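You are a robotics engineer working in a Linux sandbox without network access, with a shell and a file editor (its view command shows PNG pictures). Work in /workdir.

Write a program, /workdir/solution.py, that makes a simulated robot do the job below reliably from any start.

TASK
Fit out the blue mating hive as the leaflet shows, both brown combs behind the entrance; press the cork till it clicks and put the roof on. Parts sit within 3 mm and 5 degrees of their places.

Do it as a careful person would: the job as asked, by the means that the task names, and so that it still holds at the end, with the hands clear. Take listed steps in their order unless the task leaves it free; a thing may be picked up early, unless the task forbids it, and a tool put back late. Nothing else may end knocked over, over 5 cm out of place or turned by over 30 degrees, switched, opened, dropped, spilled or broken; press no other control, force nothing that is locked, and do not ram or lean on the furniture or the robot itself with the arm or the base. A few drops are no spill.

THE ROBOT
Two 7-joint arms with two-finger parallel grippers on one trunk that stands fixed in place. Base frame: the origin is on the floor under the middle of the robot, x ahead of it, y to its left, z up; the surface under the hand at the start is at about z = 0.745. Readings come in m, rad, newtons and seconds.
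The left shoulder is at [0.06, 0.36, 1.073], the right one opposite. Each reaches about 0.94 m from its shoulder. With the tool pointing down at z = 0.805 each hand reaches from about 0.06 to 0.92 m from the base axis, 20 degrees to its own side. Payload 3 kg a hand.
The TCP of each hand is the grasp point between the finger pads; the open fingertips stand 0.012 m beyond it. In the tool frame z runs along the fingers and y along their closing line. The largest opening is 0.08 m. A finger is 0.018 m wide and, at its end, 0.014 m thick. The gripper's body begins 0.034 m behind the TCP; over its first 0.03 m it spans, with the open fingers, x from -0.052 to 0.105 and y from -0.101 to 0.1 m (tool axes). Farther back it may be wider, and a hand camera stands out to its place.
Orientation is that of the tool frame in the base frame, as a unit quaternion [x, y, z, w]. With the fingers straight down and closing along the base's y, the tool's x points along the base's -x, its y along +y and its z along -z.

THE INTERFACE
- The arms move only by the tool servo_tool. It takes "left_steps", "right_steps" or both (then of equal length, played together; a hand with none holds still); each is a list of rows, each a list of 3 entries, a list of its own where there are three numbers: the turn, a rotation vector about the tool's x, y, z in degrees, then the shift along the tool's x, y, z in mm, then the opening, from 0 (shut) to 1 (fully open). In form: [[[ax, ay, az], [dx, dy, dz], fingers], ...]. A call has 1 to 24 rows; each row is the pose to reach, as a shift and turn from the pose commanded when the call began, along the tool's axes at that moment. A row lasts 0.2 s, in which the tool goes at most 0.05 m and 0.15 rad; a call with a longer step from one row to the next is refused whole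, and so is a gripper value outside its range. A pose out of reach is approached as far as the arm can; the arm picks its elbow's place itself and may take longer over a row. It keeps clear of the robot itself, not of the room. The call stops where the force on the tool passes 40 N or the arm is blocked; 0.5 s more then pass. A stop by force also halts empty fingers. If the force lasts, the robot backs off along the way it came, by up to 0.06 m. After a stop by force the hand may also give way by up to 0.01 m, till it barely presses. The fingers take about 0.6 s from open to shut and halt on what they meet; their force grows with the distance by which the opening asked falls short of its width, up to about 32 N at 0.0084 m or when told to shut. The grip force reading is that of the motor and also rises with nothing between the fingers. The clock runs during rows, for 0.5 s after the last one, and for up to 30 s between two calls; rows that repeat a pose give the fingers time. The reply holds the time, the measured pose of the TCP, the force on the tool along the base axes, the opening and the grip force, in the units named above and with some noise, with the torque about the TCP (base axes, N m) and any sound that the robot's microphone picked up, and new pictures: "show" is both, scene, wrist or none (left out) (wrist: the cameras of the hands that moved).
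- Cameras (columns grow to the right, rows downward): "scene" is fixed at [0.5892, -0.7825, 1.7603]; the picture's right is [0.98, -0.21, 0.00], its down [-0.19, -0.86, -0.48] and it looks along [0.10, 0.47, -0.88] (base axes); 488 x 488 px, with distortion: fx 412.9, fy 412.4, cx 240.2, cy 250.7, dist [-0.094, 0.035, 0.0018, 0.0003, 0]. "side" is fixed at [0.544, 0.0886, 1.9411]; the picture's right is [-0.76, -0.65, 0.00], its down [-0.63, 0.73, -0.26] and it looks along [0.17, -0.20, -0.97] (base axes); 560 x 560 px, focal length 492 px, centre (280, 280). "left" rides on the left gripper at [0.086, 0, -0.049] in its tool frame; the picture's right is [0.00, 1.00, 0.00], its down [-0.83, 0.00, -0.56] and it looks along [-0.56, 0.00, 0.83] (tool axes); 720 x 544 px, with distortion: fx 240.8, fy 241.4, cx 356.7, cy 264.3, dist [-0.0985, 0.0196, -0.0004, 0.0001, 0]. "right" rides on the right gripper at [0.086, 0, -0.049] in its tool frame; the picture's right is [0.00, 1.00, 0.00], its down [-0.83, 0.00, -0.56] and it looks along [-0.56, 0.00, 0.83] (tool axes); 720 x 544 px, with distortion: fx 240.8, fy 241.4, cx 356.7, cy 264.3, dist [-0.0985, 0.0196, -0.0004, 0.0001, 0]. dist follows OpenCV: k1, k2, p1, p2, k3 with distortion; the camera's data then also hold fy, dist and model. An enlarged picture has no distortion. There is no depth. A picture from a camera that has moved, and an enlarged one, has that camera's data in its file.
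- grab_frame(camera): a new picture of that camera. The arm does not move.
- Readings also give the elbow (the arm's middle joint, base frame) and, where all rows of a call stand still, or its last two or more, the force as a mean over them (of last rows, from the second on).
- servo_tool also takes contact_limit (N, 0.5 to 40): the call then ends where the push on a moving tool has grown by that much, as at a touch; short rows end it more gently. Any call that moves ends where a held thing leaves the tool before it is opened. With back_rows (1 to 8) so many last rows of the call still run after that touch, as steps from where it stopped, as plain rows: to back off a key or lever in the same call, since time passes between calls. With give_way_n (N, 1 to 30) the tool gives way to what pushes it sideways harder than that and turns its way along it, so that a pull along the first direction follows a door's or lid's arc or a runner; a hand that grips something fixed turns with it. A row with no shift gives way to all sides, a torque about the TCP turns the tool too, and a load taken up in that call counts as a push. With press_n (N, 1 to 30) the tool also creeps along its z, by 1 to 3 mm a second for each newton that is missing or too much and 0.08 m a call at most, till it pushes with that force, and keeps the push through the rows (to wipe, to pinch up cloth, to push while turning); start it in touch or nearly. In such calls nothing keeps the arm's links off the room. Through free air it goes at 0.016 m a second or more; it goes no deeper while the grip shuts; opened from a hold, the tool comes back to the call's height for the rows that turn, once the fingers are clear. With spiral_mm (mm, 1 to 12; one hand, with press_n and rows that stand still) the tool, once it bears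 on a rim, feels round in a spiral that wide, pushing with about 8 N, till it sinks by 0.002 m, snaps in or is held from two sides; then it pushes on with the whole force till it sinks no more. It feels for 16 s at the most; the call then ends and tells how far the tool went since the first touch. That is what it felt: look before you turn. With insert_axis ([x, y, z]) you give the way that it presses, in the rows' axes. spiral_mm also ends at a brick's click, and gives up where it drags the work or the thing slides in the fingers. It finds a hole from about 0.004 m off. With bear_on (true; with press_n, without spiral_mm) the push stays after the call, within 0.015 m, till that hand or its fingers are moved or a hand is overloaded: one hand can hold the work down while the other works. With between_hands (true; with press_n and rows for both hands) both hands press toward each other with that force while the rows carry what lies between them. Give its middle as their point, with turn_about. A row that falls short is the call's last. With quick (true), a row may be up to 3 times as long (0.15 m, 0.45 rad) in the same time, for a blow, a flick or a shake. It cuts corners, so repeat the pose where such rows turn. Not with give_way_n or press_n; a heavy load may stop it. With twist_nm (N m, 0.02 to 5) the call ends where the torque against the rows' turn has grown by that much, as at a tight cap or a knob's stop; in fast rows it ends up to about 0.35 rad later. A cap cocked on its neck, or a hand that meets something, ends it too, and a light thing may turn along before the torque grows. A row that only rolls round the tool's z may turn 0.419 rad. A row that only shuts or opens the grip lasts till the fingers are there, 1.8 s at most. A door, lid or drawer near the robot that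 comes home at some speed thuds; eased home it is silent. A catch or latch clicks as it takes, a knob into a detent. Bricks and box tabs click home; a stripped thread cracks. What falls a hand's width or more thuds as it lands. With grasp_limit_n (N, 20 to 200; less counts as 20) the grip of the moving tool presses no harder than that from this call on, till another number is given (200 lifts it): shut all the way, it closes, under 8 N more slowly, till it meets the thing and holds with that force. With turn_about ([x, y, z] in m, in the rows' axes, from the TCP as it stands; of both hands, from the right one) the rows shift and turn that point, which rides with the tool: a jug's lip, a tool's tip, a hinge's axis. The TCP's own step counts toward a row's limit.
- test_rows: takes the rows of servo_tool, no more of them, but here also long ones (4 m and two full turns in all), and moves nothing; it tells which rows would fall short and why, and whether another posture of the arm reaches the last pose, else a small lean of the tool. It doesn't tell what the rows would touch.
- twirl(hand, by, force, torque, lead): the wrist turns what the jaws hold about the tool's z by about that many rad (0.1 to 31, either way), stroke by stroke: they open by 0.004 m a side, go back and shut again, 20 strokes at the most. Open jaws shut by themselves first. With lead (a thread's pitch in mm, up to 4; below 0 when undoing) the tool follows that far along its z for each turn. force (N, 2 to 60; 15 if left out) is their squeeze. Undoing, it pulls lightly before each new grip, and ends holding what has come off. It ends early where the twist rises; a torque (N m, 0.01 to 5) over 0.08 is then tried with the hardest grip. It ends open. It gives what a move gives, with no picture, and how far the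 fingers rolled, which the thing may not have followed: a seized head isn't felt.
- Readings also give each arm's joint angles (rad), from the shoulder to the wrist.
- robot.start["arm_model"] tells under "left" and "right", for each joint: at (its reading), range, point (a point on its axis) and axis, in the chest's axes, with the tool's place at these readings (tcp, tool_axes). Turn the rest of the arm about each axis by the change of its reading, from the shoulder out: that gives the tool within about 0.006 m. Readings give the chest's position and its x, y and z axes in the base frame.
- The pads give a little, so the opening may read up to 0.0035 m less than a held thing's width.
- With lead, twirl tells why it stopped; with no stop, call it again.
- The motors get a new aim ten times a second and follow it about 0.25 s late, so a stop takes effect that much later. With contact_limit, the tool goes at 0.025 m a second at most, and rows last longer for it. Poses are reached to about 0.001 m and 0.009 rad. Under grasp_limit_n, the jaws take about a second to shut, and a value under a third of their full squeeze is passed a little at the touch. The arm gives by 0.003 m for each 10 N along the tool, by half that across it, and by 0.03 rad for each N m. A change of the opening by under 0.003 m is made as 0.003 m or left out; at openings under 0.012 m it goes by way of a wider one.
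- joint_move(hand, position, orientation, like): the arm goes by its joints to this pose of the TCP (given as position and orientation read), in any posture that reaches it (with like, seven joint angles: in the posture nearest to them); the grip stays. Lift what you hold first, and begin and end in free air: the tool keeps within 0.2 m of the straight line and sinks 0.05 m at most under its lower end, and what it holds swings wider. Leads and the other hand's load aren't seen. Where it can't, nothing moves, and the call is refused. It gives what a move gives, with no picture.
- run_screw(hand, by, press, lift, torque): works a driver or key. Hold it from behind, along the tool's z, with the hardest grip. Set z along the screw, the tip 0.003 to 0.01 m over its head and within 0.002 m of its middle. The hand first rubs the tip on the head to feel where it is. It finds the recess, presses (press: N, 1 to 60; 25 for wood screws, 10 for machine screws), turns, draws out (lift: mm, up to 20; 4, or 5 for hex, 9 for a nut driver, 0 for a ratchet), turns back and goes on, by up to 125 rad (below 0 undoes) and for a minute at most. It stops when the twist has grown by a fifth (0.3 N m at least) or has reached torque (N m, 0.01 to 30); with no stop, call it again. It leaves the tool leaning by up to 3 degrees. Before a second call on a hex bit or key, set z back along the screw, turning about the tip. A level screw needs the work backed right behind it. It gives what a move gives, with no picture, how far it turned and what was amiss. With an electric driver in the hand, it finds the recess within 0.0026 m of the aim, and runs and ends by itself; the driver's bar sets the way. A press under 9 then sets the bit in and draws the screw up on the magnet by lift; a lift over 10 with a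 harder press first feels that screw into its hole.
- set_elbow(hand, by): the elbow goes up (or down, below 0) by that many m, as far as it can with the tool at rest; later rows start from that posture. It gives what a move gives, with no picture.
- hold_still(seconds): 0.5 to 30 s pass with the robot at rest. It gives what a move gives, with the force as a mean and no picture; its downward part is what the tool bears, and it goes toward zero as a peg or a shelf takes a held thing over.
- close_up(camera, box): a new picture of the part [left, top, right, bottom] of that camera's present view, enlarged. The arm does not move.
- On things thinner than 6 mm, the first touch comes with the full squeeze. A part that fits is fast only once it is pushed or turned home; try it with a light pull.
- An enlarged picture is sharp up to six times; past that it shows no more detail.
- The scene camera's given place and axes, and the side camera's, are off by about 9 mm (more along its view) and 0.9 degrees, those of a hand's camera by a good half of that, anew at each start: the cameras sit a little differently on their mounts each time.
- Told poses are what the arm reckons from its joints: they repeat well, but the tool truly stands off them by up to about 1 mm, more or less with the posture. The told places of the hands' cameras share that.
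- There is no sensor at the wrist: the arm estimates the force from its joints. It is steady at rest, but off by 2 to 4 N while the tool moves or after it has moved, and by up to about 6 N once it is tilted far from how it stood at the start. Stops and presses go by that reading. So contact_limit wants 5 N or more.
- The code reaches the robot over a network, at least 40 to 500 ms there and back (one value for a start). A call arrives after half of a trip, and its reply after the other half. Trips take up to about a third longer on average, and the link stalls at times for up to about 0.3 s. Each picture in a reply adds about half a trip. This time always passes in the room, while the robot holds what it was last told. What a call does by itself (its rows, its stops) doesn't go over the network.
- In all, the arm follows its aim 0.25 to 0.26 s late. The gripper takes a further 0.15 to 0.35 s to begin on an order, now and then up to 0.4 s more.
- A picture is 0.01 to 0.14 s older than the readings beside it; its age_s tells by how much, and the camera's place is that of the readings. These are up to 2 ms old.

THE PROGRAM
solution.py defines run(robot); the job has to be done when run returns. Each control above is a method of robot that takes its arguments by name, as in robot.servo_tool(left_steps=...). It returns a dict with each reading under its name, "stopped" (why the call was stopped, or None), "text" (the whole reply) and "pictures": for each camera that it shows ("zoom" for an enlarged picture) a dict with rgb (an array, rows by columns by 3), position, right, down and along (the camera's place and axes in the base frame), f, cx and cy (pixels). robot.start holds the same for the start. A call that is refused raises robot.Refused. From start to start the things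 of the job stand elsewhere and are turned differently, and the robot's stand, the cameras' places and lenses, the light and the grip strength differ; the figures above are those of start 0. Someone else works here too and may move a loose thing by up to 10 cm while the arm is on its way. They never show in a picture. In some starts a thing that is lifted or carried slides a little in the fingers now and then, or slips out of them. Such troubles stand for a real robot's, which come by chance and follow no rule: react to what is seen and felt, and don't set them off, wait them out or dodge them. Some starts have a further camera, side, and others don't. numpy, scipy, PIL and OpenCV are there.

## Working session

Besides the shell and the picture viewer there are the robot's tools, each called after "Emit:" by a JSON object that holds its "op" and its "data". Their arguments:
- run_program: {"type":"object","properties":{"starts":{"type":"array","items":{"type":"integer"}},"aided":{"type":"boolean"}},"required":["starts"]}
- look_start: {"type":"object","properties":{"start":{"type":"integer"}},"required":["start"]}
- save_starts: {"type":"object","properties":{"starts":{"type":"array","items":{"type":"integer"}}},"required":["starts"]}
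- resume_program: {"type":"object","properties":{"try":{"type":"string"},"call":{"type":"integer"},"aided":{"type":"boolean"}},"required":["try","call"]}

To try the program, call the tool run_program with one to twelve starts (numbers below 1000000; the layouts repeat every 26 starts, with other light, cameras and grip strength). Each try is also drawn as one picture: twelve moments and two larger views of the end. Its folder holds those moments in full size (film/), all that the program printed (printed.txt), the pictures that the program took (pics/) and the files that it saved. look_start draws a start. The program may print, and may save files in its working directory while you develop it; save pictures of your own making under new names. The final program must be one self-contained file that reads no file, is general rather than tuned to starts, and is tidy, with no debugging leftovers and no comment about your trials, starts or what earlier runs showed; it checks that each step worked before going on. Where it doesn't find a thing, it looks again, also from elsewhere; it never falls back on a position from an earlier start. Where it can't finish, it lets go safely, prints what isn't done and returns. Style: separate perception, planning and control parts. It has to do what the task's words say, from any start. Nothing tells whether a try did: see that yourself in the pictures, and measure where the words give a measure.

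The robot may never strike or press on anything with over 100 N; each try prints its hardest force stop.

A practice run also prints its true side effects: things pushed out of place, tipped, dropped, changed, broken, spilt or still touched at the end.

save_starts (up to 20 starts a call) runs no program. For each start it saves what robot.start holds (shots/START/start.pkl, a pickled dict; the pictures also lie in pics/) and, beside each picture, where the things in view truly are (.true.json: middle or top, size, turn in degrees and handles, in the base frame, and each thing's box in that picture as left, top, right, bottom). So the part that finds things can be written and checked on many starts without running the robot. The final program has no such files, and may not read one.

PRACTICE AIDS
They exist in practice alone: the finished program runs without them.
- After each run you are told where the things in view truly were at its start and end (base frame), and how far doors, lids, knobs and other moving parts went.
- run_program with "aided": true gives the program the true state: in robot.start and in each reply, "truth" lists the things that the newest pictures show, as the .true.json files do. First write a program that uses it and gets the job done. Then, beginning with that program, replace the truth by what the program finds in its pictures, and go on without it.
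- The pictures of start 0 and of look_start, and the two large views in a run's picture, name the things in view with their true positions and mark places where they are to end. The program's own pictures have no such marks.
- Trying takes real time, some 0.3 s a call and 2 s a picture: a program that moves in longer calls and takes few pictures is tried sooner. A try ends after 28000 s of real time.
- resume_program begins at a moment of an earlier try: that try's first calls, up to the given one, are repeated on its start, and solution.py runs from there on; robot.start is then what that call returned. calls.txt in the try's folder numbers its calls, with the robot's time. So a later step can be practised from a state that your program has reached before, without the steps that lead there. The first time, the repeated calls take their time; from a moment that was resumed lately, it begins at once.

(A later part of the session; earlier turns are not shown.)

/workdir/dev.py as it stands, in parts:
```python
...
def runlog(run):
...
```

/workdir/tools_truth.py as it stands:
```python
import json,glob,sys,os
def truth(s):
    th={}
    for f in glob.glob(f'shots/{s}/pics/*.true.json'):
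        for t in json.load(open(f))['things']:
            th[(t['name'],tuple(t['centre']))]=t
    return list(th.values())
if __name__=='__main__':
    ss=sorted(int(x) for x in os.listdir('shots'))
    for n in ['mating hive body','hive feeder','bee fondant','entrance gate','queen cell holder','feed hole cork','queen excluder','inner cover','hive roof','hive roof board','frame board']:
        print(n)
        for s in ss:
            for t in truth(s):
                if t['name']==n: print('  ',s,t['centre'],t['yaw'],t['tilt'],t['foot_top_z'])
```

```bash
cd /workdir; cat src/g3* src/g4*
```

```text
# ======================================================================================
# Planning, part 4: pressing on things and moving them along the table
# ======================================================================================

TELLING_PARTS = ("feeder", "excluder", "yellow frame 1", "gate", "inner cover", "cell holder", "cork", "roof")


def fingertip_poses(arm, relief, point):
    """Tool poses that set the shut fingertips on a point, and their costs."""
    slants = [(0, 0), (10, 0), *itertools.product((20, 30, 40, 48, 54), (0, -25, 25))]
    directions = [rot(EZ, arm.chain.bearing(point) + aside * DEG) @ rot(EY, -lean * DEG) @ -EZ for lean, aside in slants]
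    tools = np.array([tool_pose(point, heading * DEG, direction)
                      for direction in directions for heading in range(0, 360, 15)])
    tips = apply_all(tools, finger_solid(0).points)
    lowest = tips[..., 2] < tips[..., 2].min(1, keepdims=True) + 0.5 * MM
    tools[:, :3, 3] += point - (tips * lowest[..., None]).sum(1) / lowest.sum(1, keepdims=True)
    high = tools.copy()
    high[:, 2, 3] = CLEAR_LEVEL + 0.05
    able = arm.chain.reaches(tools, relief) & arm.chain.reaches(high) & (relief.gripper_rise(tools, 0, 1) < 3 * MM)
    tight = relief.gripper_rise(tools, 0, 6) > 5 * MM
    return tools, np.where(able, arm.chain.strain(tools) + 2 * tight, np.inf)


def fingertip_pose(arms, relief, point):
    """The arm and the tool pose that best set the shut fingertips on a point."""
    options = [(costs.min(), arm, tools[costs.argmin()]) for arm in arms
               for tools, costs in [fingertip_poses(arm, relief, point)]]
    cost, arm, tool = min(options, key=lambda option: option[0])
    if np.isinf(cost):
        raise Setback("no hand can get at it")
    return arm, tool


def way_into_reach(arms, body, least=0.0):
    """The arm nearest to a thing, and the way toward it that brings the thing into easy reach."""
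    arm = min(arms, key=lambda arm: arm.chain.span(body.middle))
    return arm, -rot(EZ, arm.chain.bearing(body.middle)) @ EX * max(arm.chain.span(body.middle) - EASY_SPAN, least)


def slides_freely(world, name, way):
    body = world[name]
    path = poses_at(moved(body.pose, EZ * 3 * MM), np.linspace(0.1, 1, 10)[:, None] * way)
    points = apply_all(path, body.solid.skin(body.solid.radius / 8))
    return least_gap(points, world.without(name, *world.riders(name))) > 0


def headings_of(world):
    """Directions all round, among them those along and across the rack."""
    rack = yaw_of(world["frame board"].pose) if "frame board" in world.bodies else 0
    return rack + np.arange(0, 360, 15) * DEG


def ways_out(world, arm, name, lengths):
    """The ways along which a thing can slide to a handier place, and the cost of each place; the best first."""
    middle, relief = world[name].middle, Relief(world.without(name, *world.riders(name)))
    ways = np.array([rot(EZ, heading) @ EX * length for heading in headings_of(world) for length in lengths])
    costs = awkwardness(relief, arm, middle + ways)
    good = ((costs < awkwardness(relief, arm, middle) - 0.3)
            & (world.overhang(middle + ways) < max(world.overhang(middle), -10 * MM)))
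    order = [k for k in np.argsort(costs) if good[k] and slides_freely(world, name, ways[k])]
    return ways[order], costs[order]


def leading_spots(body, way):
    """Points on a thing's top, a little short of the edge that goes ahead along this way."""
    points = body.middle + np.arange(0, body.solid.radius, 4 * MM)[:, None] * unit(way)
    points[:, 2] = Relief([body]).under(points)
    on_top = points[body.solid.gaps(apply(inverse(body.pose), points), 5 * MM) < 1 * MM]
    return on_top[np.argsort(np.abs(np.arange(len(on_top)) - (len(on_top) - 6)))[:11:2]]


def plan_drag(world, arms, name):
    """The arm, its pose for pressing on a thing's top, and the way along which the thing is to trail it; or None."""
    relief, others = Relief(world.without()), Relief(world.without(name, *world.riders(name)))
    arm, straight = way_into_reach(arms, world[name], 25 * MM)
    for way in [straight] if KINDS[name].lid else ways_out(world, arm, name, (0.03, 0.06, 0.1, 0.15))[0][:12]:
        for point in leading_spots(world[name], way):
            tools, costs = fingertip_poses(arm, relief, point)
            for share in (0.25, 0.5, 0.75, 1):
                able = np.flatnonzero(np.isfinite(costs))
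                onward = shift(*share * way) @ tools[able]
                if len(able):
                    costs[able[(others.gripper_rise(onward, 0, 3) > 0) | ~arm.chain.reaches(onward, others)]] = np.inf
            if np.isfinite(costs.min()):
                return arm, tools[costs.argmin()], way
    return None


def plan_centring(world, name):
    """A spot on a seated part's top and the way to slide it, if the part lies off the middle of its seat."""
    body, seat = world[name], world.goal(LEAFLET[name])
    way, angle = offset_of(name, body.pose, seat)
    if way < 1.7 * MM and angle < 3 * DEG:
        return None
    now = min(twins_of(name, body.pose), key=lambda twin: angle_between(twin, seat))
    spots = body.solid.high * [(0, share, 1) for share in ((-0.6, 0.6) if angle > 2.5 * DEG else (0,))]
    ways = (apply(seat, spots) - apply(now, spots)) * (1, 1, 0)
    best = np.linalg.norm(ways, axis=1).argmax()
    return apply(now, spots[best]), ways[best]


def trouble_with(world, arms, at):
    """How hard the parts that are still to come would be to fit with the hive at this pose."""
    trial, total = world.copy(), 0.0
    trial.put("hive", at)
    for name, where in LEAFLET.items():
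        if name in TELLING_PARTS and name in trial.bodies and trial.bases.get(name) != where.base:
            planner, start = Planner(trial, arms, name, where), trial[name].pose
            if KINDS[name].lid:
                start = moved(start, way_into_reach(arms, trial[name])[1])
            total += min(planner.onward(start), planner.endings.min() + 2 * REGRASP_COST, 50)
        trial.put(name, trial.goal(where))
        trial.bases[name] = where.base
    return total


def hive_moves(world, arms):
    """For each of some turns, the roomiest pose in reach that the hive can be slid to; the easiest first."""
    hive, others = world["hive"], world.without("hive", *world.riders("hive"))
    drawn = [body.at(moved(body.pose, way_into_reach(arms, body)[1])) for body in others if KINDS[body.name].lid]
    relief, later = Relief(others), Relief(others + drawn)
    rim = hive.solid.skin(6 * MM)
    rim = rim[(rim[:, 2] < 5 * MM) & (np.abs(rim[:, :2]) > (0.11, 0.055)).any(1)] * (1, 1, 0)
    spots, moves = world.table_spots(), []
    for turn in np.array([0, -20, 20, -45, 45, -70, 70, -100, 100]) * DEG:
        poses = poses_at(pose(rot(EZ, yaw_of(hive.pose) + turn)), spots)
        rims = apply_all(poses, rim)
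        room = later.room(rims, 2 * MM).min(1)
        costs = (4 * remoteness(arms, spots) + 3 * ramp(room, 60 * MM, 0) + abs(turn)
                 + 3 * np.linalg.norm(spots - hive.pose[:3, 3], axis=1) + 9 * (room < 8 * MM))
        costs[world.overhang(rims).max(1) > 40 * MM] = np.inf
        for k in np.argsort(costs)[:min(np.isfinite(costs).sum(), 40)]:
            path = np.array([between(hive.pose, poses[k], share) for share in np.linspace(0.1, 1, 16)])
            if relief.under(apply_all(path, rim), 2).max() < TABLE + 2 * MM:
                moves.append((costs[k], poses[k]))
                break
    return [at for _, at in sorted(moves, key=lambda move: move[0])]


def plan_hive_move(world, arms, failed):
    """The leg that slides the hive to where the job is plainly easier, or None."""
    least, best = trouble_with(world, arms, world["hive"].pose) - REGRASP_COST, None
    for at in hive_moves(world, arms)[:6]:
        trouble = trouble_with(world, arms, at) + angle_between(at, world["hive"].pose)
        leg = Planner(world, arms, "hive", Place(None, at)).from_table(failed) if trouble < least else None
        if leg:
            least, best = trouble, leg
    return best
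# ======================================================================================
# Planning, part 5: drawing a part out of a tight spot by a rough grasp, and setting it down
# ======================================================================================

DRAW = 60 * MM      # this far the part is drawn back along the fingers before it is lifted
SURE_DRAW = 4.0     # a rough grasp that costs more is the last resort


def rough_grasps(body, turn):
    """Grasps with the tool turned like this, by which the jaws would shut on two opposite spots of a thing."""
    solid, into = body.solid, inverse(turn) @ body.pose
    skin = apply(into, solid.skin(solid.radius / 20))
    sturdy = Solid(piece for piece in solid.pieces if piece.material not in DELICATE)
    delicate = sturdy.gaps(solid.skin(solid.radius / 20), 1 * MM) > 0.5 * MM
    tips = np.vstack([apply(into, solid.skin(solid.radius / 4))[:, ::2] + (0, depth * MM) for depth in (0, 5)])
    tips = np.unique(np.round(tips / (2 * MM)), axis=0) * 2 * MM
    aside, behind = np.abs(skin[:, 0] - tips[:, :1]), tips[:, 1:] - skin[:, 2]
    lane = (aside < 9.5 * MM) & (behind > -1 * MM)
    pad = (aside < 6.5 * MM) & (behind > 2.5 * MM) & (behind < 18 * MM)
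    for k in np.flatnonzero(pad.any(1)):
        low, high = skin[lane[k], 1].min(), skin[lane[k], 1].max()
        touched = [pad[k] & (np.abs(skin[:, 1] - end) < 1.2 * MM) for end in (low, high)]
        if touched[0].any() and touched[1].any() and 2 * MM < high - low < 60 * MM:
            spots = [skin[side] for side in touched]
            skew = norm((spots[0].mean(0) - spots[1].mean(0))[::2]) / (high - low)
            if skew < 0.5:
                hold = inverse(into) @ shift(tips[k, 0], (low + high) / 2, tips[k, 1] - 11.8 * MM)
                shallow = ramp(tips[k, 1] - max(spot[:, 2].min() for spot in spots), 9 * MM, 3 * MM)
                gently = delicate[touched[0] | touched[1]].any()
                yield Grasp(hold, high - low, high - low + 7 * MM, 4 * skew + 2 * shallow + 5 * gently, DRAW, 1.0,
                            20 if gently else 200)


@functools.lru_cache(maxsize=None)
def slabs_of(*pieces):
    """Boxes that hold these pieces and all behind them: the low and the high corner across, and the front."""
    slabs = []
    for piece in pieces:
        skin, extent = Solid([piece]).skin(2 * MM), -np.inf
        for front in np.arange(piece.points[:, 2].max(), piece.points[:, 2].min() + 0.1 * MM, -4 * MM):
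            part = skin[skin[:, 2] > front - 4.1 * MM, :2]
            if np.ptp(part, axis=0).sum() > extent + 3 * MM:
                slabs.append([None, None, front])
                extent = np.ptp(part, axis=0).sum()
            slabs[-1][:2] = part.min(0), part.max(0)
    return slabs


class Shaft:
    """How deep the gripper, turned one way, can come in along its fingers, at each place across them."""
    CELL, HALF = np.array([1, 2]) * MM, np.array([230, 130])
    ACROSS = (np.stack(np.indices(2 * HALF), -1) - HALF) * CELL

    def __init__(self, turn, obstacles):
        self.into, fingers = inverse(turn), finger_solid(0).pieces
        depths = ((TABLE - turn[2, 3] - self.ACROSS @ turn[2, :2]) / turn[2, 2]).astype(np.float32)
        local = apply(self.into, obstacles)
        np.minimum.at(depths, self.cells(local), local[:, 2].astype(np.float32))
        self.palm, *self.fingers = (functools.reduce(np.minimum, (self.sunk(depths, *slab) for slab in slabs_of(*part)))
                                    for part in (PALM.pieces, fingers[:3], fingers[3:]))

    def cells(self, local):
        cells = np.clip(np.rint(local[..., :2] / self.CELL).astype(int) + self.HALF, 0, 2 * self.HALF - 1)
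        return cells[..., 0], cells[..., 1]

    def sunk(self, depths, low, high, front):
        low, high = np.floor(low / self.CELL).astype(int), np.ceil(high / self.CELL).astype(int)
        return np.roll(cv2.erode(depths, np.ones(high - low + 1), anchor=(0, 0)), -low, (0, 1)) - front

    def free(self, points, opening, margin=0.0):
        """Whether the TCP can come to these points, also if it is off by the margin."""
        result = True
        for aside in {-margin, margin}:
            local = apply(self.into, points) + (aside, 0, 0.5 * MM + margin / 2)
            spread = np.multiply.outer(opening / 2, EY)
            for depths, offset in ((self.palm, 0), (self.fingers[0], -spread), (self.fingers[1], spread)):
                result = result & (depths[self.cells(local + offset)] > local[..., 2])
        return result


class Nook:
    """The surroundings of a thing that is hard to get at, and the ways in which the nearest tool may be turned."""

    def __init__(self, world, arms, name, failed):
        self.body = body = world[name]
        others = world.without(name, *world.riders(name))
        self.relief, self.arm = Relief(others), min(arms, key=lambda arm: arm.chain.span(body.middle))
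        self.others = [other for other in others if norm(other.middle - body.middle) < other.solid.radius + 0.25]
        skins = np.vstack([np.empty((0, 3)), *(apply(other.pose, other.solid.skin(3 * MM)) for other in self.others)])
        self.obstacles = skins[(np.linalg.norm(skins - body.middle, axis=1) < 0.25) & (skins[:, 2] > TABLE + 4 * MM)]
        turns = np.array([tool_pose(body.middle, heading) @ pose(rot(EY, lean))
                          for heading in headings_of(world) for lean in np.arange(-42, 43, 6) * DEG])
        self.turns = [(turn, strain + 2 * sum(angle_between(turn, body.pose @ old.hold) < 20 * DEG for old in failed))
                      for turn, strain in zip(turns, self.arm.chain.strain(turns)) if strain < np.inf]

    def can_come(self, tool, opening, *onward):
        """Whether the arm can come down behind this pose, and reach it and the further ones."""
        back = tool @ shift(z=-DRAW)
        return (self.relief.gripper_rise(back[None], opening, 1)[0] <= 0
                and self.arm.chain.reaches(np.array([at_least(back, CARRY_LEVEL), tool, *onward]), self.relief).all())

    def can_draw(self, grasp):
        """Whether the thing has room to come out along the fingers, and to be lifted from there."""
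        body = self.body
        tools = np.array([body.pose @ grasp.hold @ shift(z=-back) for back in np.linspace(0, DRAW, 5)])
        load = apply(inverse(grasp.hold), body.solid.skin(body.solid.radius / 8))
        return (self.relief.rise(tools[-1:], load, 2)[0] <= 0 and self.can_come(tools[0], grasp.opening)
                and least_gap(apply_all(tools[1:], load), self.others) > -2 * MM)


def plan_drawing_out(world, arms, name, failed):
    """The best rough grasp of a thing, as a leg with no place to go to; or None."""
    nook, body, legs = Nook(world, arms, name, failed), world[name], []
    for turn, strain in nook.turns:
        grasps = list(rough_grasps(body, turn))
        if grasps:
            shaft, points = Shaft(turn, nook.obstacles), apply(body.pose, [grasp.hold[:3, 3] for grasp in grasps])
            widths, openings = np.array([(grasp.width, grasp.opening) for grasp in grasps]).T
            free = shaft.free(points, widths) & shaft.free(points, openings)
            costs = strain + 2 * ~shaft.free(points, openings, 2 * MM)
            legs += [Leg(grasps[k].cost + costs[k], nook.arm, grasps[k], body.pose, None) for k in np.flatnonzero(free)]
    return next((leg for leg in sorted(legs, key=lambda leg: leg.cost) if nook.can_draw(leg.grasp)), None)


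@dataclass
class Shove:
    """A push with the side of a fingertip, or of both: the tool's pose behind the thing, and its way from there."""
    cost: float
    arm: object
    tool: np.ndarray
    opening: float
    way: np.ndarray


def shoves_along(nook, turn, ways, costs):
    """The best few pushes of a thing along these ways with the tool turned like this."""
    body, radius, step = nook.body, nook.body.solid.radius, 2 * MM
    skin = apply(body.pose, body.solid.skin(2 * MM))
    shaft, touching = Shaft(turn, nook.obstacles), Shaft(turn, skin)
    which, aside, height, finger = (grid.ravel() for grid in np.meshgrid(
        np.arange(len(ways)), np.linspace(-0.75, 0.75, 19), np.array([2, 6, 10]) * MM, (-1, 0, 1)))
    ahead, left, lengths = unit(ways)[which], np.cross(EZ, unit(ways))[which], np.linalg.norm(ways, axis=1)[which]
    closing, openings = turn[:3, 1], WIDEST * np.abs(finger)
    costs = (costs[which] + 4 * np.abs(aside) + height / (6 * MM) + 0.5 * np.abs(finger)
             + 3 * np.abs((ahead @ closing) * (left @ closing)))
    tips = np.r_[body.middle[:2], skin[:, 2].min() + 9 * MM * norm(turn[:2, 2])] + height[:, None] * EZ
    lanes = (tips + radius * aside[:, None] * left - 11.8 * MM * turn[:3, 2]
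             - (WIDEST / 2 + 7.5 * MM) * finger[:, None] * closing)

    def free(depths, chosen, along, margin):
        points = lanes[chosen, None] + along[..., None] * ahead[chosen, None]
        return depths.free(points, openings[chosen, None], margin)
    chosen = np.flatnonzero(free(shaft, slice(None), np.zeros(1), 0)[:, 0])
    run_up = np.arange(-radius - 30 * MM, 0, step)
    first = (~free(touching, chosen, run_up, 1.5 * MM)).argmax(1) - 2
    chosen, starts = chosen[first >= 0], run_up[first[first >= 0]]
    along = starts[:, None] + np.linspace(0, 1, 22) * (lengths[chosen, None] + 2 * step)
    costs = costs[chosen] + np.where(free(shaft, chosen, along, 0).all(1), 0, np.inf)
    costs += 1.5 * ~free(shaft, chosen, along, 2.5 * MM).all(1)
    for k in np.argsort(costs)[:min(np.isfinite(costs).sum(), 3)]:
        start, end = lanes[chosen[k]] + along[k, [0, -1], None] * ahead[chosen[k]]
        yield Shove(costs[k], nook.arm, pose(turn[:3, :3], start), openings[chosen[k]], end - start)


def plan_shove(world, arms, name, failed):
    """The best push of a thing into more room, or None."""
    nook, best = Nook(world, arms, name, failed), None
    ways, costs = ways_out(world, nook.arm, name, (0.02, 0.045, 0.08))
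    for turn, strain in sorted(nook.turns, key=lambda option: option[1]):
        hopeful = costs + strain < (best.cost if best else np.inf)
        for shove in shoves_along(nook, turn, ways[hopeful], costs[hopeful] + strain) if hopeful.any() else ():
            if (not best or shove.cost < best.cost) and nook.can_come(
                    shove.tool, shove.opening, moved(shove.tool, shove.way)):
                best = shove
    return best


def plan_clearing(world, arms, name, failed):
    """A neighbour without which a thing could be drawn or pushed out, and a leg that lifts it; or None."""
    def way_to(other):
        return norm(world[other].middle - world[name].middle)
    loose = [other for other in world.bodies if other in LEAFLET and other != name and world.root(other) != "hive"
             and KINDS[other].rests and not KINDS[other].lid and way_to(other) < 0.16]
    for other in sorted(loose, key=way_to)[:3]:
        trial, lift = world.copy(), Planner(world, arms, other, LEAFLET[other]).lifting()
        trial.take(other)
        leg = lift and plan_drawing_out(trial, arms, name, failed)
        if lift and ((leg and leg.cost <= SURE_DRAW) or plan_shove(trial, arms, name, failed)):
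            return other, lift
    return None


def tippings(kind, load, tool):
    """Turns of a part in the hand: for each one, how the part would come to rest if it were let go like that."""
    yield np.eye(4), np.eye(4)
    for up in kind.rests:
        whole = pose(align(load.pose[:3, :3] @ up, EZ))
        turns = np.array([between(np.eye(4), whole, share) for share in np.linspace(0, 1, 19)])
        turns = turns[np.flatnonzero(np.r_[True, lean_of(turns[1:] @ tool) < 36 * DEG])[-1]:]
        heights = -apply_all(turns, load.corners - load.middle)[..., 2].min(1)
        if angle_between(turns[0], np.eye(4)) > 20 * DEG and (np.diff(heights) < 0).all():
            yield turns[0], whole


def plan_setting_down(planner, arm):
    """The tool's pose that sets the part in the hand down where, and tipped as, it can best be taken on from."""
    load, options, rated = arm.load, [], []
    for k, (tip, rest) in enumerate(tippings(planner.kind, load, arm.tool)):
        for turn in (pose(rot(EZ, yaw)) for yaw in np.arange(0, 360, 30) * DEG):
            for at, cost in level_poses(planner.world, planner.relief, [arm], load.solid, (turn @ rest @ load.pose)[:3, :3]):
                landed = load.at(at)
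                let_go = pose((turn @ tip @ load.pose)[:3, :3], landed.middle) @ shift(*-load.solid.centre)
                tool = set_down(load.solid, let_go, landed.corners[:, 2].min() + 1.5 * MM) @ inverse(arm.held.pose)
                rise = max(float(planner.relief.gripper_rise(tool[None], arm.grasp.opening, 1)[0]), 0)
                cost += min(arm.chain.strain(tool[None])[0], 9) + rise / (2 * MM) + 2 * (k > 0)
                options.append((cost, at, moved(tool, EZ * rise)))
    for cost, at, tool in sorted(options, key=lambda option: option[0]):
        if arm.chain.reaches(np.array([tool, at_least(tool, CARRY_LEVEL)]), planner.relief).all():
            taking = planner.costs(planner.taking(at))
            if (taking + planner.endings).min() < REGRASP_COST:
                return tool
            rated.append((cost + min((taking + planner.detours).min(), 30), tool))
    if not rated:
        raise Setback(f"there is no room to set the {load.name} down")
    return min(rated, key=lambda option: option[0])[1]
```

```bash
cd /workdir; cat dev.py t_log.py t19.py mk.py build.py pr.sh br.sh; ./pr.sh 034_start36 0 100 200
```

```text
"""development helpers: load the source parts, draw overlays, fit shape parameters"""
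import glob,json,os,pickle,sys,time
from PIL import Image, ImageDraw
from tools_mont import mont
for _f in sorted(glob.glob('/workdir/src/*.py')): exec(compile(open(_f).read(),_f,'exec'))
from base import load
np.set_printoptions(suppress=True,linewidth=170,precision=3)
TOLD=pose(np.array([[0,1,0],[-0.8275,0,-0.5614],[-0.5614,0,0.8275]]).T,(0.08635,0,-0.0484))
def picview(path,mount,opening=0.08):
    v=View(load(path),mount)
    v.tool=v.told@inverse(TOLD)
    if opening is not None: v.robot_parts=[Body('gripper',gripper_solid(opening),v.tool)]
    return v
def draw(view,bodies,others=(),scale=1,edges=True,crop=False):
    im=cv2.resize(view.rgb,None,fx=scale,fy=scale,interpolation=cv2.INTER_CUBIC).copy();allp=[]
    for b in bodies:
        s=outline(b,view,[o for o in list(bodies)+list(others) if o is not b and o.name!=b.name],1500)
        if not len(s.local): continue
        px=view.project(apply(b.pose,s.local));allp.append(px)
        off,w=find_edges(view,px,s,3)
        for p,o,ww in zip(px,off,w):
            c=(0,255,0) if abs(o)<1.3 and ww>0.3 else (255,0,255)
            cv2.circle(im,tuple(int(round(a*16)) for a in (p*scale-0.5)),12,c,-1,cv2.LINE_AA,4)
    if crop and allp:
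        a=np.vstack(allp)*scale;lo=np.maximum(a.min(0)-20,0).astype(int);hi=(a.max(0)+20).astype(int);im=im[lo[1]:hi[1],lo[0]:hi[0]]
    return im
def show(T): return f'{(T[:3,3]*1000).round(1)} yaw {yaw_of(T)/DEG:.2f} tilt {tilt_of(T)/DEG:.2f}'
def showm(m): return f'{(m.error[:3]*1000).round(2)} {(m.error[3:]/DEG).round(3)}'
NAMES={'hive':'mating hive body','frame board':'frame board','roof board':'hive roof board','feeder':'hive feeder','fondant':'bee fondant','excluder':'queen excluder','gate':'entrance gate','inner cover':'inner cover','cell holder':'queen cell holder','cork':'feed hole cork','roof':'hive roof','brown':'brown comb frame','yellow':'yellow foundation frame'}
from tools_truth import truth
EXTRA={(1,'roof board'):(.773,.157,-73),(1,'frame board'):(.73,-.545,-90),(2,'roof board'):(.805,.155,-82),(4,'roof board'):(.772,.133,-85),(8,'roof board'):(.85,.27,-90),(8,'frame board'):(.78,-.445,-90),(9,'roof board'):(.791,.234,-87),(9,'frame board'):(.735,-.433,-87),(10,'frame board'):(.78,-.445,-90),(3,'frame board'):(.735,-.499,-91),(4,'frame board'):(.73,-.545,-90)}
def true_of(s,name):
    r=[t for t in truth(s) if t['name']==NAMES[name if name in NAMES else name.split()[0]]]
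    if not r: x,y,a=EXTRA[s,name];r=[dict(centre=[x,y,.79 if name=='frame board' else .751],yaw=a,tilt=0)]
    return r
def miss(s,name,T):
    m=apply(T,KINDS[name].solid.centre);t=min(true_of(s,name),key=lambda t:norm(m-t['centre']))
    per=360/KINDS[name].spins;dy=(np.arctan2(T[1,0],T[0,0])/DEG-t['yaw']+per/2)%per-per/2
    return (m-t['centre'])*1000,dy,tilt_of(T)/DEG-t['tilt']
def sm(s,name,T):
    d,y,t=miss(s,name,T);return f'({d[0]:.1f},{d[1]:.1f},{d[2]:.1f}|{y:.0f},{t:.0f})'
def survey_log(s):
    log=pickle.load(open(glob.glob(f'runs/00[89]_start{s}/log.pkl')[0],'rb'));ms={h:Mount((4*MM,4*MM,8*MM),.6*DEG) for h in('left','right')};V=[]
    for l in log:
        v=View(l,ms[l['side']]);v.robot_parts=[Body('gripper',gripper_solid(.08),v.told@inverse(CAMERA_ON_TOOL))];V.append(v)
    return V,ms
SS=(0,1,2,3,4,5,7,8,9,10)
def calibrated(s,cache={}):
    V,ms=survey_log(s);f=f'v/cal{s}.pkl'
    if not os.path.exists(f):
        t=true_of(s,'hive')[0];res={}
        for side,idx in(('right',(2,3,4)),('left',(7,8,9))):
            e=Estimate(body_of('hive',upright(*t['centre'][:2],TABLE,t['yaw']*DEG)@at_mm(0,12.5,0)),doubt(15,.05,.02,5))
            for _ in range(3): fit([e],[V[i] for i in idx],(),(12,8,5,3,2,1.2,.7,.6),[ms[side]],200)
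            res[side]=ms[side].error
        pickle.dump((res,e.body.pose),open(f,'wb'))
    res,T=pickle.load(open(f,'rb'))
    for k in ms: ms[k].error=res[k]
    return V,ms,body_of('hive',T)
def upright_truth(s,name):
    return [upright(*t['centre'],t['yaw']*DEG)@shift(*-KINDS[name].solid.centre) for t in true_of(s,name) if t['tilt']<5]
def known(s):
    return {n:body_of(n,T) for n,T in pickle.load(open(f'v/w{s}.pkl','rb')).items()}

def at_mm(x,y,z): return shift(x*MM,y*MM,z*MM)
class FakeRobot:
    def __init__(s,n): s.start=pickle.load(open(f'shots/{n}/start.pkl','rb'))
def fake_arms(n):
    r=FakeRobot(n);return [Arm(r,h) for h in('left','right')]
def showleg(l):
    if l is None: return 'NONE'
    t=l.start@l.grasp.hold
    return f'{l.arm.side[0]} c={l.cost:.1f} w={l.grasp.width/MM:.0f} tcp={(l.grasp.hold[:3,3]/MM).round().astype(int).tolist()} lean={lean_of(t)/DEG:.0f} hd={heading_of(t)/DEG:.0f} -> {l.where.base}'
def why(arm,name,at,relief,drop):
    G=grasps_of(KINDS[name]);tw=twins_of(name,at);T=(tw[:,None]@np.array([g.hold for g in G])).reshape(-1,4,4);G=G*len(tw)
    idx=np.flatnonzero(lean_of(T)<MOST_LEAN);rows=[]
    if not len(idx):print('no lean');return
    hi=T[idx].copy();hi[:,2,3]=CARRY_LEVEL;ok=arm.chain.reaches(T[idx]);okh=arm.chain.reaches(hi)
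    for i,a,b in zip(idx,ok,okh):
        g=G[i];f=relief.rise(T[i:i+1],finger_solid(round(g.opening/MM)).skin(3*MM),1)[0]+.5*MM;p=relief.rise(T[i:i+1],PALM.skin(11*MM),5)[0]+1.5*MM
        rows.append((max(f,p)+(not a)*.05+(not b)*.02,f'w{g.width/MM:.0f} tcp={(g.hold[:3,3]/MM).round().astype(int).tolist()} lean {lean_of(T[i])/DEG:.0f} hd {heading_of(T[i])/DEG:.0f} finger {f/MM:.1f} palm {p/MM:.1f} ik {a} {b}'))
    print(name,arm.side,len(idx),'span %.3f'%arm.chain.span(at[:3,3]));[print('    ',r[1]) for r in sorted(rows)[:3]]
def runlog(run):
    L=pickle.load(open(glob.glob(f'runs/{run}*/log.pkl')[0],'rb'));out={}
    for l in L:
        l['rgb']=cv2.imdecode(l['rgb'],cv2.IMREAD_UNCHANGED);out[l['n']]=l
    last={l['side']:l['mount'] for l in L};ms={}
    for h in last: ms[h]=Mount((4*MM,4*MM,8*MM),.6*DEG);ms[h].error=last[h].copy()
    V={}
    for n,l in out.items():
        v=View(l,ms[l['side']]);v.tool=v.told@inverse(CAMERA_ON_TOOL);v.robot_parts=[Body('gripper',gripper_solid(l['width']),v.tool)];v.number=n
        v.world=World();v.world.bodies={k:body_of(k,T) for k,T in l['world'].items()};v.world.bases=dict(l['bases'])
        v.load=l['held'] and body_of(l['held'][0],v.tool@l['held'][1]);v.side=l['side'];v.arm_tool=v.tool
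        if l.get('other'):
            t,wd,h=l['other'];v.robot_parts.append(Body('gripper',gripper_solid(wd),t))
            if h: v.load=body_of(h[0],t@h[1]);v.arm_tool=t
        if v.load: v.robot_parts.append(v.load)
        v.truth=l.get('truth');V[n]=v
    return V,ms
def fit_shape(build,params,items,mounts=(),free=None,reaches=(2,1.5,1,0.7,0.5,0.5),sd=2):
    """items: list of (Estimate, views, others); all share the solid build(**params)"""
    free=free or list(params);p0=dict(params);params=dict(params)
    for reach_mm in reaches:
        solid=build(**params);D=[]
        for k in free:
            q=dict(params);q[k]+=0.01;D.append((build(**q).points-solid.points)/0.01)
        D=np.array(D);n=len(free);size=n+6*len(items)+6*len(mounts);M=[];E=solid.points[solid.edge_ends];ab=E[:,1]-E[:,0]
        for i,(e,views,others) in enumerate(items):
            e.body.solid=solid
            for v in views:
                s=outline(e.body,v,others,600)
                if not len(s.local):continue
                reach=max(2.5,reach_mm*MM/v.pixel_size(e.body.middle));px=v.project(apply(e.body.pose,s.local))
                off,w=find_edges(v,px,s,reach)
                t=np.clip(((s.local[:,None]-E[:,0])*ab).sum(2)/(ab**2).sum(1),0,1);k=np.linalg.norm(E[:,0]+t[...,None]*ab-s.local[:,None],axis=2).argmin(1)
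                sh=t[np.arange(len(k)),k];en=solid.edge_ends[k]
                dl=D[:,en[:,0]]*(1-sh)[None,:,None]+D[:,en[:,1]]*sh[None,:,None]
                M.append((i,v,s,px+off[:,None]*s.normal,w,reach,dl))
        for it in range(5):
            N=np.zeros((size,size));g=np.zeros(size)
            for i,v,s,t,w,reach,dl in M:
                b=items[i][0].body;r,jb,jm=edge_equations(v,items[i][0],s,t);J=np.zeros((len(r),size))
                J[:,:n]=np.einsum('pnk,nk->np',dl,jb[:,:3]@b.pose[:3,:3]);J[:,n+6*i:n+6*i+6]=jb
                if v.mount in mounts: a=n+6*len(items)+6*list(mounts).index(v.mount);J[:,a:a+6]=jm
                sc=max(0.4*reach,1);W=w*s.worth/(1+(r/sc)**2)**2/(2*sc)**2;N+=J.T@(J*W[:,None]);g+=J.T@(r*W)
            N[:n,:n]+=np.eye(n)/sd**2;g[:n]+=np.array([params[k]-p0[k] for k in free])/sd**2
            for i,(e,_,_) in enumerate(items):
                bl=slice(n+6*i,n+6*i+6);ax=np.kron(np.eye(2),e.axes);S=ax@np.diag(e.doubt**-2.)@ax.T
                off=np.r_[e.body.middle-apply(e.expected,e.body.solid.centre),rotvec(e.body.pose[:3,:3]@e.expected[:3,:3].T)]
                N[bl,bl]+=S;g[bl]+=S@off
            for i,m in enumerate(mounts):
                bl=slice(n+6*len(items)+6*i,n+6*len(items)+6*i+6);N[bl,bl]+=np.diag(m.doubt**-2.);g[bl]+=m.error/m.doubt**2
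            st=-np.linalg.solve(N,g)
            for k,d in zip(free,st):params[k]+=d
            for m in M: m[2].local=m[2].local+np.einsum('pnk,p->nk',m[6],st[:n])
            for (e,_,_),c in zip(items,st[n:].reshape(-1,6)):
                mid=e.body.middle;e.body.pose=pose(rot(c[3:]),mid+c[:3])@shift(*-mid)@e.body.pose
            for m,c in zip(mounts,st[n+6*len(items):].reshape(-1,6)):m.error=m.error+c
    sds=np.sqrt(np.diag(np.linalg.inv(N)))
    print(', '.join(f'{k}={params[k]:.2f}({s:.2f})' for k,s in zip(free,sds)))
    for e,_,_ in items: e.body.solid=build(**params)
    return params
def level(T,z): return upright(T[0,3],T[1,3],z,yaw_of(T))
# ---- development tail: logs fits and saves overlays
import pickle,time,os,traceback
from PIL import Image
np.set_printoptions(suppress=True,linewidth=170,precision=2)
_J=[];_T0=time.time();_N=[0];_LOG=[];_JOB=[None];_TRUTH={}
_NAMES={'hive':'mating hive body','frame board':'frame board','roof board':'hive roof board','feeder':'hive feeder','fondant':'bee fondant','excluder':'queen excluder','gate':'entrance gate','inner cover':'inner cover','cell holder':'queen cell holder','cork':'feed hole cork','roof':'hive roof','brown':'brown comb frame','yellow':'yellow foundation frame'}
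def _p(*a): print(f'[{_N[0]} {time.time()-_T0:.0f}s]',*a,flush=True)
def _d(a,b,frame=None):
    R=np.eye(3) if frame is None else frame[:3,:3]
    return f'{((a[:3,3]-b[:3,3])@R*1000).round(1)} {(rotvec(a[:3,:3]@b[:3,:3].T)@R/DEG).round(1)}'
def _tr(name,T):
    r=_TRUTH.get(_NAMES[name if name in _NAMES else name.split()[0]])
    if not r: return ''
    m=apply(T,KINDS[name].solid.centre);t=min(r,key=lambda t:norm(m-t['centre']))
    return f" true{((m-t['centre'])*1000).round(1)} tilt {tilt_of(T)/DEG:.0f}/{t['tilt']}"
def _draw(tag,views,bodies,others):
    for k,view in enumerate(views):
        im=view.rgb.copy();n=0
        for b in bodies:
            s=outline(b,view,[o for o in list(bodies)+list(others) if o is not b and o.name!=b.name],700)
            if not len(s.local): continue
            px=view.project(apply(b.pose,s.local));off,w=find_edges(view,px,s,3);n+=len(px)
            for p,o,ww in zip(px,off,w):
                cv2.circle(im,tuple(int(round(a*16)) for a in (p-0.5)),14,(0,255,0) if abs(o)<1.5 and ww>0.3 else (255,0,255),-1,cv2.LINE_AA,4)
        if n or len(views)<3: Image.fromarray(im).save(f'o{view.number:03d}_{tag.replace(" ","")}.jpg',quality=85)
class _Spy:
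    def __init__(s,r): s._r=r;s.start=r.start;s.Refused=r.Refused
    def __getattr__(s,n):
        f=getattr(s._r,n)
        def g(**k):
            r=f(**k);_N[0]+=1
            if 'left_position' in r:_J.append((_N[0],n,r['time_s'],[(r[s+'_position'],r[s+'_orientation'],r[s+'_joint angles'],r[s+'_elbow'],r[s+'_width']) for s in('left','right')]))
            if r.get('truth'):
                tr=r['truth'];names={t['name'] for t in tr}
                for nm in names:_TRUTH[nm]=[t for t in tr if t['name']==nm]
            extra=[l for l in r['text'].split('\n') if 'joints allow' not in l and not l.startswith(('time_s','left_','right_','chest','Picture','picture','truth'))and l.strip()]
            if n=='servo_tool' and (r['stopped'] or extra):
                side='left' if 'left_steps' in k else 'right'
                _p('   reply',r['stopped'],' | '.join(extra)[:260],'F',np.array(r[side+'_ft_force']),'z %.1f'%(r[side+'_position'][2]*1000))
            return r
        return g
_look=Arm.look
def _look2(self,*a,**k):
    v=_look(self,*a,**k);v.number=_N[0];w=_JOB[0].world
    _LOG.append(dict(n=_N[0],side=self.side,rgb=cv2.imencode('.png',v.rgb)[1],position=v.told[:3,3],right=v.told[:3,0],down=v.told[:3,1],along=v.told[:3,2],f=v.focal,cx=v.centre[0],cy=v.centre[1],width=self.width,mount=self.mount.error.copy(),other=[(a.tool,a.width,a.held and (a.held.name,a.held.pose)) for a in _JOB[0].mover.arms if a is not self][0],held=self.held and (self.held.name,self.held.pose),world={n:b.pose for n,b in w.bodies.items()},bases=dict(w.bases),truth=dict(_TRUTH)))
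    return v
Arm.look=_look2
_fit=fit;_LAST=[None]
def fit(e,*a,**k):
    _fit(e,*a,**k)
    if _LAST[0] is None:_LAST[0]=e[0]
_follow=follow
def follow(world,name,views):
    old=world[name].pose;_LAST[0]=None;r=_follow(world,name,views);e=_LAST[0]
    _p('follow',name,r,f'{e.support:.2f}/{e.expected_worth:.0f}',_d(e.body.pose,old,old),_tr(name,e.body.pose))
    if len(views)<4:_draw('f'+name,views,[e.body],world.without(name))
    return r
_locate=locate
def locate(world,name,views):
    r=_locate(world,name,views)
    _p('locate',name,f'{r:.2f}',world.bases.get(name,''),(world[name].middle*1000).round() if r else '',f'yaw {yaw_of(world[name].pose)/DEG:.0f}' if r else '',_tr(name,world[name].pose) if r else '')
    if r and views[0].number>25:_draw('l'+name,views,[world[name]],world.without(name))
    return r
_fit_load=fit_load
def fit_load(load,tool,views,others):
    e=_fit_load(load,tool,views,others);_p('load',load.name,f'{e.support:.2f}/{e.expected_worth:.0f}',_d(e.body.pose,load.pose,tool),_tr(load.name,e.body.pose))
    _draw('h'+load.name,views,[e.body],others);return e
_pin=pin
def pin(view,body,others):
    _LAST[0]=None;r=_pin(view,body,others);_p('pin',f'{_LAST[0].support:.2f}',(view.mount.error[:3]/MM).round(1),(view.mount.error[3:]/DEG).round(2));return r
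_share=colour_share
def colour_share(body,views,others):
    r=_share(body,views,others);_p('share',body.name,f'{r:.2f}');return r
_fit_seated=fit_seated
def fit_seated(world,name,where,views):
    e=_fit_seated(world,name,where,views)
    if e:
        g=min(twins_of(name,world.goal(where)),key=lambda t:angle_between(t,e.body.pose));w,a=offset_of(name,e.body.pose,g)
        _p('SEAT',name,f'{e.support:.2f}/{e.expected_worth:.0f} off {w/MM:.1f}mm {a/DEG:.1f}deg',_d(e.body.pose,g,g),_tr(name,e.body.pose));_draw('s'+name,views,[e.body],world.without(name))
    return e
def _wrap(cls,name,before=None,after=None):
    f=getattr(cls,name)
    def g(self,*a,**k):
        if before:_p(name,before(self,*a))
        r=f(self,*a,**k)
        if after:_p(name,'->',after(self,r,*a))
        return r
    setattr(cls,name,g)
def _leg(l):
    if l is None: return 'NONE'
    t=l.start@l.grasp.hold;e=_JOB[0].world.goal(l.where)@l.grasp.hold
    return f'{l.arm.side[0]} c={l.cost:.1f} w={l.grasp.width/MM:.0f} tcp={(l.grasp.hold[:3,3]/MM).round().astype(int).tolist()} lean={lean_of(t)/DEG:.0f} hd={heading_of(t)/DEG:.0f} to {l.where.base} lean={lean_of(e)/DEG:.0f} hd={heading_of(e)/DEG:.0f}'
_wrap(Planner,'from_table',after=lambda s,r,*a:_leg(r));_wrap(Planner,'from_hand',after=lambda s,r,*a:_leg(r))
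_wrap(Scout,'calibrate',after=lambda s,r,arm,*a:f'{arm.side} {r} {(arm.mount.error[:3]*1000).round(1)} {(arm.mount.error[3:]/DEG).round(2)}'+_tr('hive',s.world['hive'].pose))
_wrap(Hands,'grip',after=lambda s,r,arm,*a:f'width {arm.width/MM:.1f} F {arm.force}')
_wrap(Hands,'insert',after=lambda s,r,arm,where,side:f'{r} above seat {_d(arm.load.pose,s.world.goal(where),s.world.goal(where))} F {arm.force}')
_wrap(Arm,'unwind',before=lambda a,t:f'{a.side} {a.joints}',after=lambda a,r,t:f'{a.joints}')
_wrap(Hands,'slide',before=lambda s,n,l:_leg(l)+f' {l.where.seat[:2,3]} {yaw_of(l.where.seat)/DEG:.0f}')
_wrap(Hands,'stroke',before=lambda s,a,t,n,w,f:f'{n} {w/MM} lean {lean_of(t)/DEG:.0f}');_wrap(Hands,'drag',before=lambda s,n:n);_wrap(Hands,'put_aside',before=lambda s,a:a.held.name)
_wrap(Hands,'press',after=lambda s,r,*a:[a.clicked for a in s.mover.arms]);_wrap(Hands,'draw_out',before=lambda s,n,l:f'c={l.cost:.1f} w={l.grasp.width/MM:.0f} lean={lean_of(l.start@l.grasp.hold)/DEG:.0f} hd={heading_of(l.start@l.grasp.hold)/DEG:.0f}')
_wrap(Hands,'shove',before=lambda s,n,v:f'{v.arm.side[0]} c={v.cost:.1f} o={v.opening} at {(v.tool[:3,3]*1000).round()} lean {lean_of(v.tool)/DEG:.0f} hd {heading_of(v.tool)/DEG:.0f} way {(v.way*1000).round()}')
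_SNAPS={}
def _snap(job,name):
    w=job.world
    if name not in _SNAPS:
        st={k:v for k,v in job.mover.arms[0].robot.start.items() if k in('arm_model','chest axes','chest position')}
        st['pictures']={a.side:{k:(v.shape if k=='rgb' else v) for k,v in a.lens.items()} for a in job.mover.arms}
        _SNAPS[name]=dict(n=_N[0],start=st,poses={n:b.pose for n,b in w.bodies.items()},bases=dict(w.bases),unsure=set(w.unsure),table=w.table,done=list(job.done),
          arms=[dict(error=a.mount.error.copy(),aim=a.aim,opening=a.opening,reply={k:v for k,v in a.reply.items() if k.startswith(a.side)}) for a in job.mover.arms])
        pickle.dump(_SNAPS,open('snaps.pkl','wb'))
    return '=========== '+name+' '+' '.join(str(a.joints[:3].round(1)) for a in job.mover.arms)
_wrap(Job,"step",before=_snap)
_init=Job.__init__
def _init2(self,robot):_init(self,robot);_JOB[0]=self
Job.__init__=_init2
_run=run
def run(robot):
    try:_run(_Spy(robot))
    except Exception: print(traceback.format_exc())
    finally:
        print(' '*3000); pickle.dump(_LOG,open('log.pkl','wb'));pickle.dump(_J,open('joints.pkl','wb'));_p('end')
from dev import *
from t12 import settle
def world_at(run,n,table_run=None):
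    V,ms=runlog(run);v=V[max(k for k in V if k<=n)];w=v.world
    S=pickle.load(open(glob.glob(f'runs/{run}*/snaps.pkl')[0],'rb'));w.table=list(S.values())[0]['table'];return w,V
def showshove(s): return 'NONE' if s is None else f'{s.arm.side[0]} c={s.cost:.1f} o={s.opening} at {(s.tool[:3,3]*1000).round()} lean {lean_of(s.tool)/DEG:.0f} hd {heading_of(s.tool)/DEG:.0f} way {(s.way*1000).round()}'
if __name__=='__main__':
  for run,n,st in (('027',256,7),('019',244,8)):
    w,V=world_at(run,n);arms=fake_arms(st);print(show(w['cell holder'].pose),apply(inverse(w['frame board'].pose),w['cell holder'].middle))
    t=time.time();l=plan_drawing_out(w,arms,'cell holder',[]);print('draw',l and l.cost,time.time()-t)
    t=time.time();print('shove',showshove(plan_shove(w,arms,'cell holder',[])),time.time()-t)
    w.take('cork')
    t=time.time();print('shove, no cork',showshove(plan_shove(w,arms,'cell holder',[])),time.time()-t)
"""python3 mk.py STEP ...: builds solution.py with logs, doing only these steps (all if none)"""
import sys,os
only=sys.argv[1:]
open('t_only.py','w').write(f'''
_only={only!r}
_step0=Job.step
Job.step=lambda self,name:_step0(self,name) if not _only or any(o in name for o in _only) else True
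''')
os.system('python3 build.py t_all.py t_log.py t_only.py')
"""python3 build.py [tail.py ...]: joins src/*.py (and development tails) into solution.py"""
import glob,sys
parts=[open(f).read().strip('\n') for f in sorted(glob.glob('/workdir/src/*.py'))+sys.argv[1:]]
text='\n\n\n'.join(parts)+'\n';compile(text,'solution.py','exec')
open('/workdir/solution.py','w').write(text);print(text.count('\n'),'lines')
#!/bin/bash
# pr.sh RUN [from] [count]
sed -E "s/stopped in row ([0-9]+) \((left|right) hand\): the force on the tool changed by as much as was asked; the commanded pose now lies on the row.s line, as far along as the tool got/touch@\1/g" runs/$1*/printed.txt | tail -n +${2:-1} | head -${3:-400} | cut -c1-${4:-190}
#!/bin/bash
# br.sh RUN: only the telling lines
./pr.sh $1 1 2000 ${2:-170} | grep -vE '\] (pin|share) |follow .* True|calibrate -> .* True|\] grip ->|^ *$|\] load .* 0\.[4-9]|^\[2[0-9] .*locate .* 0\.[5-9]|insert -> True|SEAT .* off [01]\.|step ====' 
[17 54s] calibrate -> right False [0. 0. 0.] [0. 0. 0.] true[12.6 10.2 -0.2] tilt 0/0
[35 104s] calibrate -> right False [0. 0. 0.] [0. 0. 0.] true[12.4 10.7 -0.2] tilt 0/0
[53 150s] calibrate -> right False [0. 0. 0.] [0. 0. 0.] true[ 0.  15.3 -0.3] tilt 0/0
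[71 197s] calibrate -> right False [0. 0. 0.] [0. 0. 0.] true[14.3 -7.  -0.2] tilt 0/0
Stopped: the hive was not found
                                                                                                                                                                                                        
[71 197s] end
```

```bash
cd /workdir; cat t30.py tools_mont.py; ls runs/034_start36 runs/034_start36/pics | head -60; python3 t30.py 034_start36,2,4,6,8,10,12,14,16 2>&1 | tail -3
```

```text
from dev import *
ims=[];lab=[]
for a in sys.argv[1:]:
    run,*ns=a.split(',');V,ms=runlog(run)
    for n in ns:
        lo,hi=(int(x) for x in (n.split('-')*2)[:2])
        for k in V:
            if lo<=k<=hi: ims.append(V[k].rgb);lab.append(f'{run[-7:]} {k} {V[k].side}')
mont(ims,'v/m.png',int(os.environ.get('C',4)),int(os.environ.get('W',420)),lab);print(lab)
import sys
from PIL import Image, ImageDraw
def mont(paths,out,cols=3,size=None,labels=None):
    ims=[Image.open(p).convert('RGB') if isinstance(p,str) else Image.fromarray(p) for p in paths]
    if size: ims=[i.resize((size,int(i.height*size/i.width)),Image.LANCZOS) for i in ims]
    w=max(i.width for i in ims);h=max(i.height for i in ims)
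    rows=(len(ims)+cols-1)//cols
    M=Image.new('RGB',(w*cols,h*rows))
    d=ImageDraw.Draw(M)
    for k,i in enumerate(ims):
        M.paste(i,((k%cols)*w,(k//cols)*h))
        lab=labels[k] if labels else (paths[k][-40:] if isinstance(paths[k],str) else str(k))
        d.text(((k%cols)*w+3,(k//cols)*h+3),lab,fill=(255,255,0))
    M.save(out)
if __name__=='__main__':
    mont(sys.argv[4:],sys.argv[1],int(sys.argv[2]),int(sys.argv[3]) or None)
runs/034_start36:
calls.txt
film
film.png
joints.pkl
log.pkl
pics
printed.txt
solution.py

runs/034_start36/pics:
000_left.json
000_left.png
000_right.json
000_right.png
000_scene.json
000_scene.png
000_side.json
000_side.png
002_zoom.json
002_zoom.png
005_zoom.json
005_zoom.png
009_zoom.json
009_zoom.png
011_zoom.json
011_zoom.png
014_zoom.json
014_zoom.png
017_zoom.json
017_zoom.png
019_zoom.json
019_zoom.png
022_zoom.json
022_zoom.png
024_zoom.json
024_zoom.png
029_zoom.json
029_zoom.png
033_zoom.json
033_zoom.png
035_zoom.json
035_zoom.png
038_zoom.json
038_zoom.png
041_zoom.json
041_zoom.png
043_zoom.json
043_zoom.png
046_zoom.json
046_zoom.png
048_zoom.json
048_zoom.png
052_zoom.json
052_zoom.png
056_zoom.json
056_zoom.png
059_zoom.json
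059_zoom.png
061_zoom.json
['start36 2 left', 'start36 4 left']
```

```bash
cd /workdir; python3 t30.py 034_start36,1-24; python3 - <<'E'
from dev import *
V,ms=runlog('034_start36');print(list(V))
E
```

```text
['start36 2 left', 'start36 4 left', 'start36 7 right', 'start36 9 right', 'start36 11 right', 'start36 13 right', 'start36 15 right', 'start36 17 right', 'start36 19 left', 'start36 22 left']
[2, 4, 7, 9, 11, 13, 15, 17, 19, 22, 25, 27, 29, 31, 33, 35, 37, 40, 43, 45, 47, 49, 51, 53, 55, 58, 61, 63, 65, 67, 69, 71]
```

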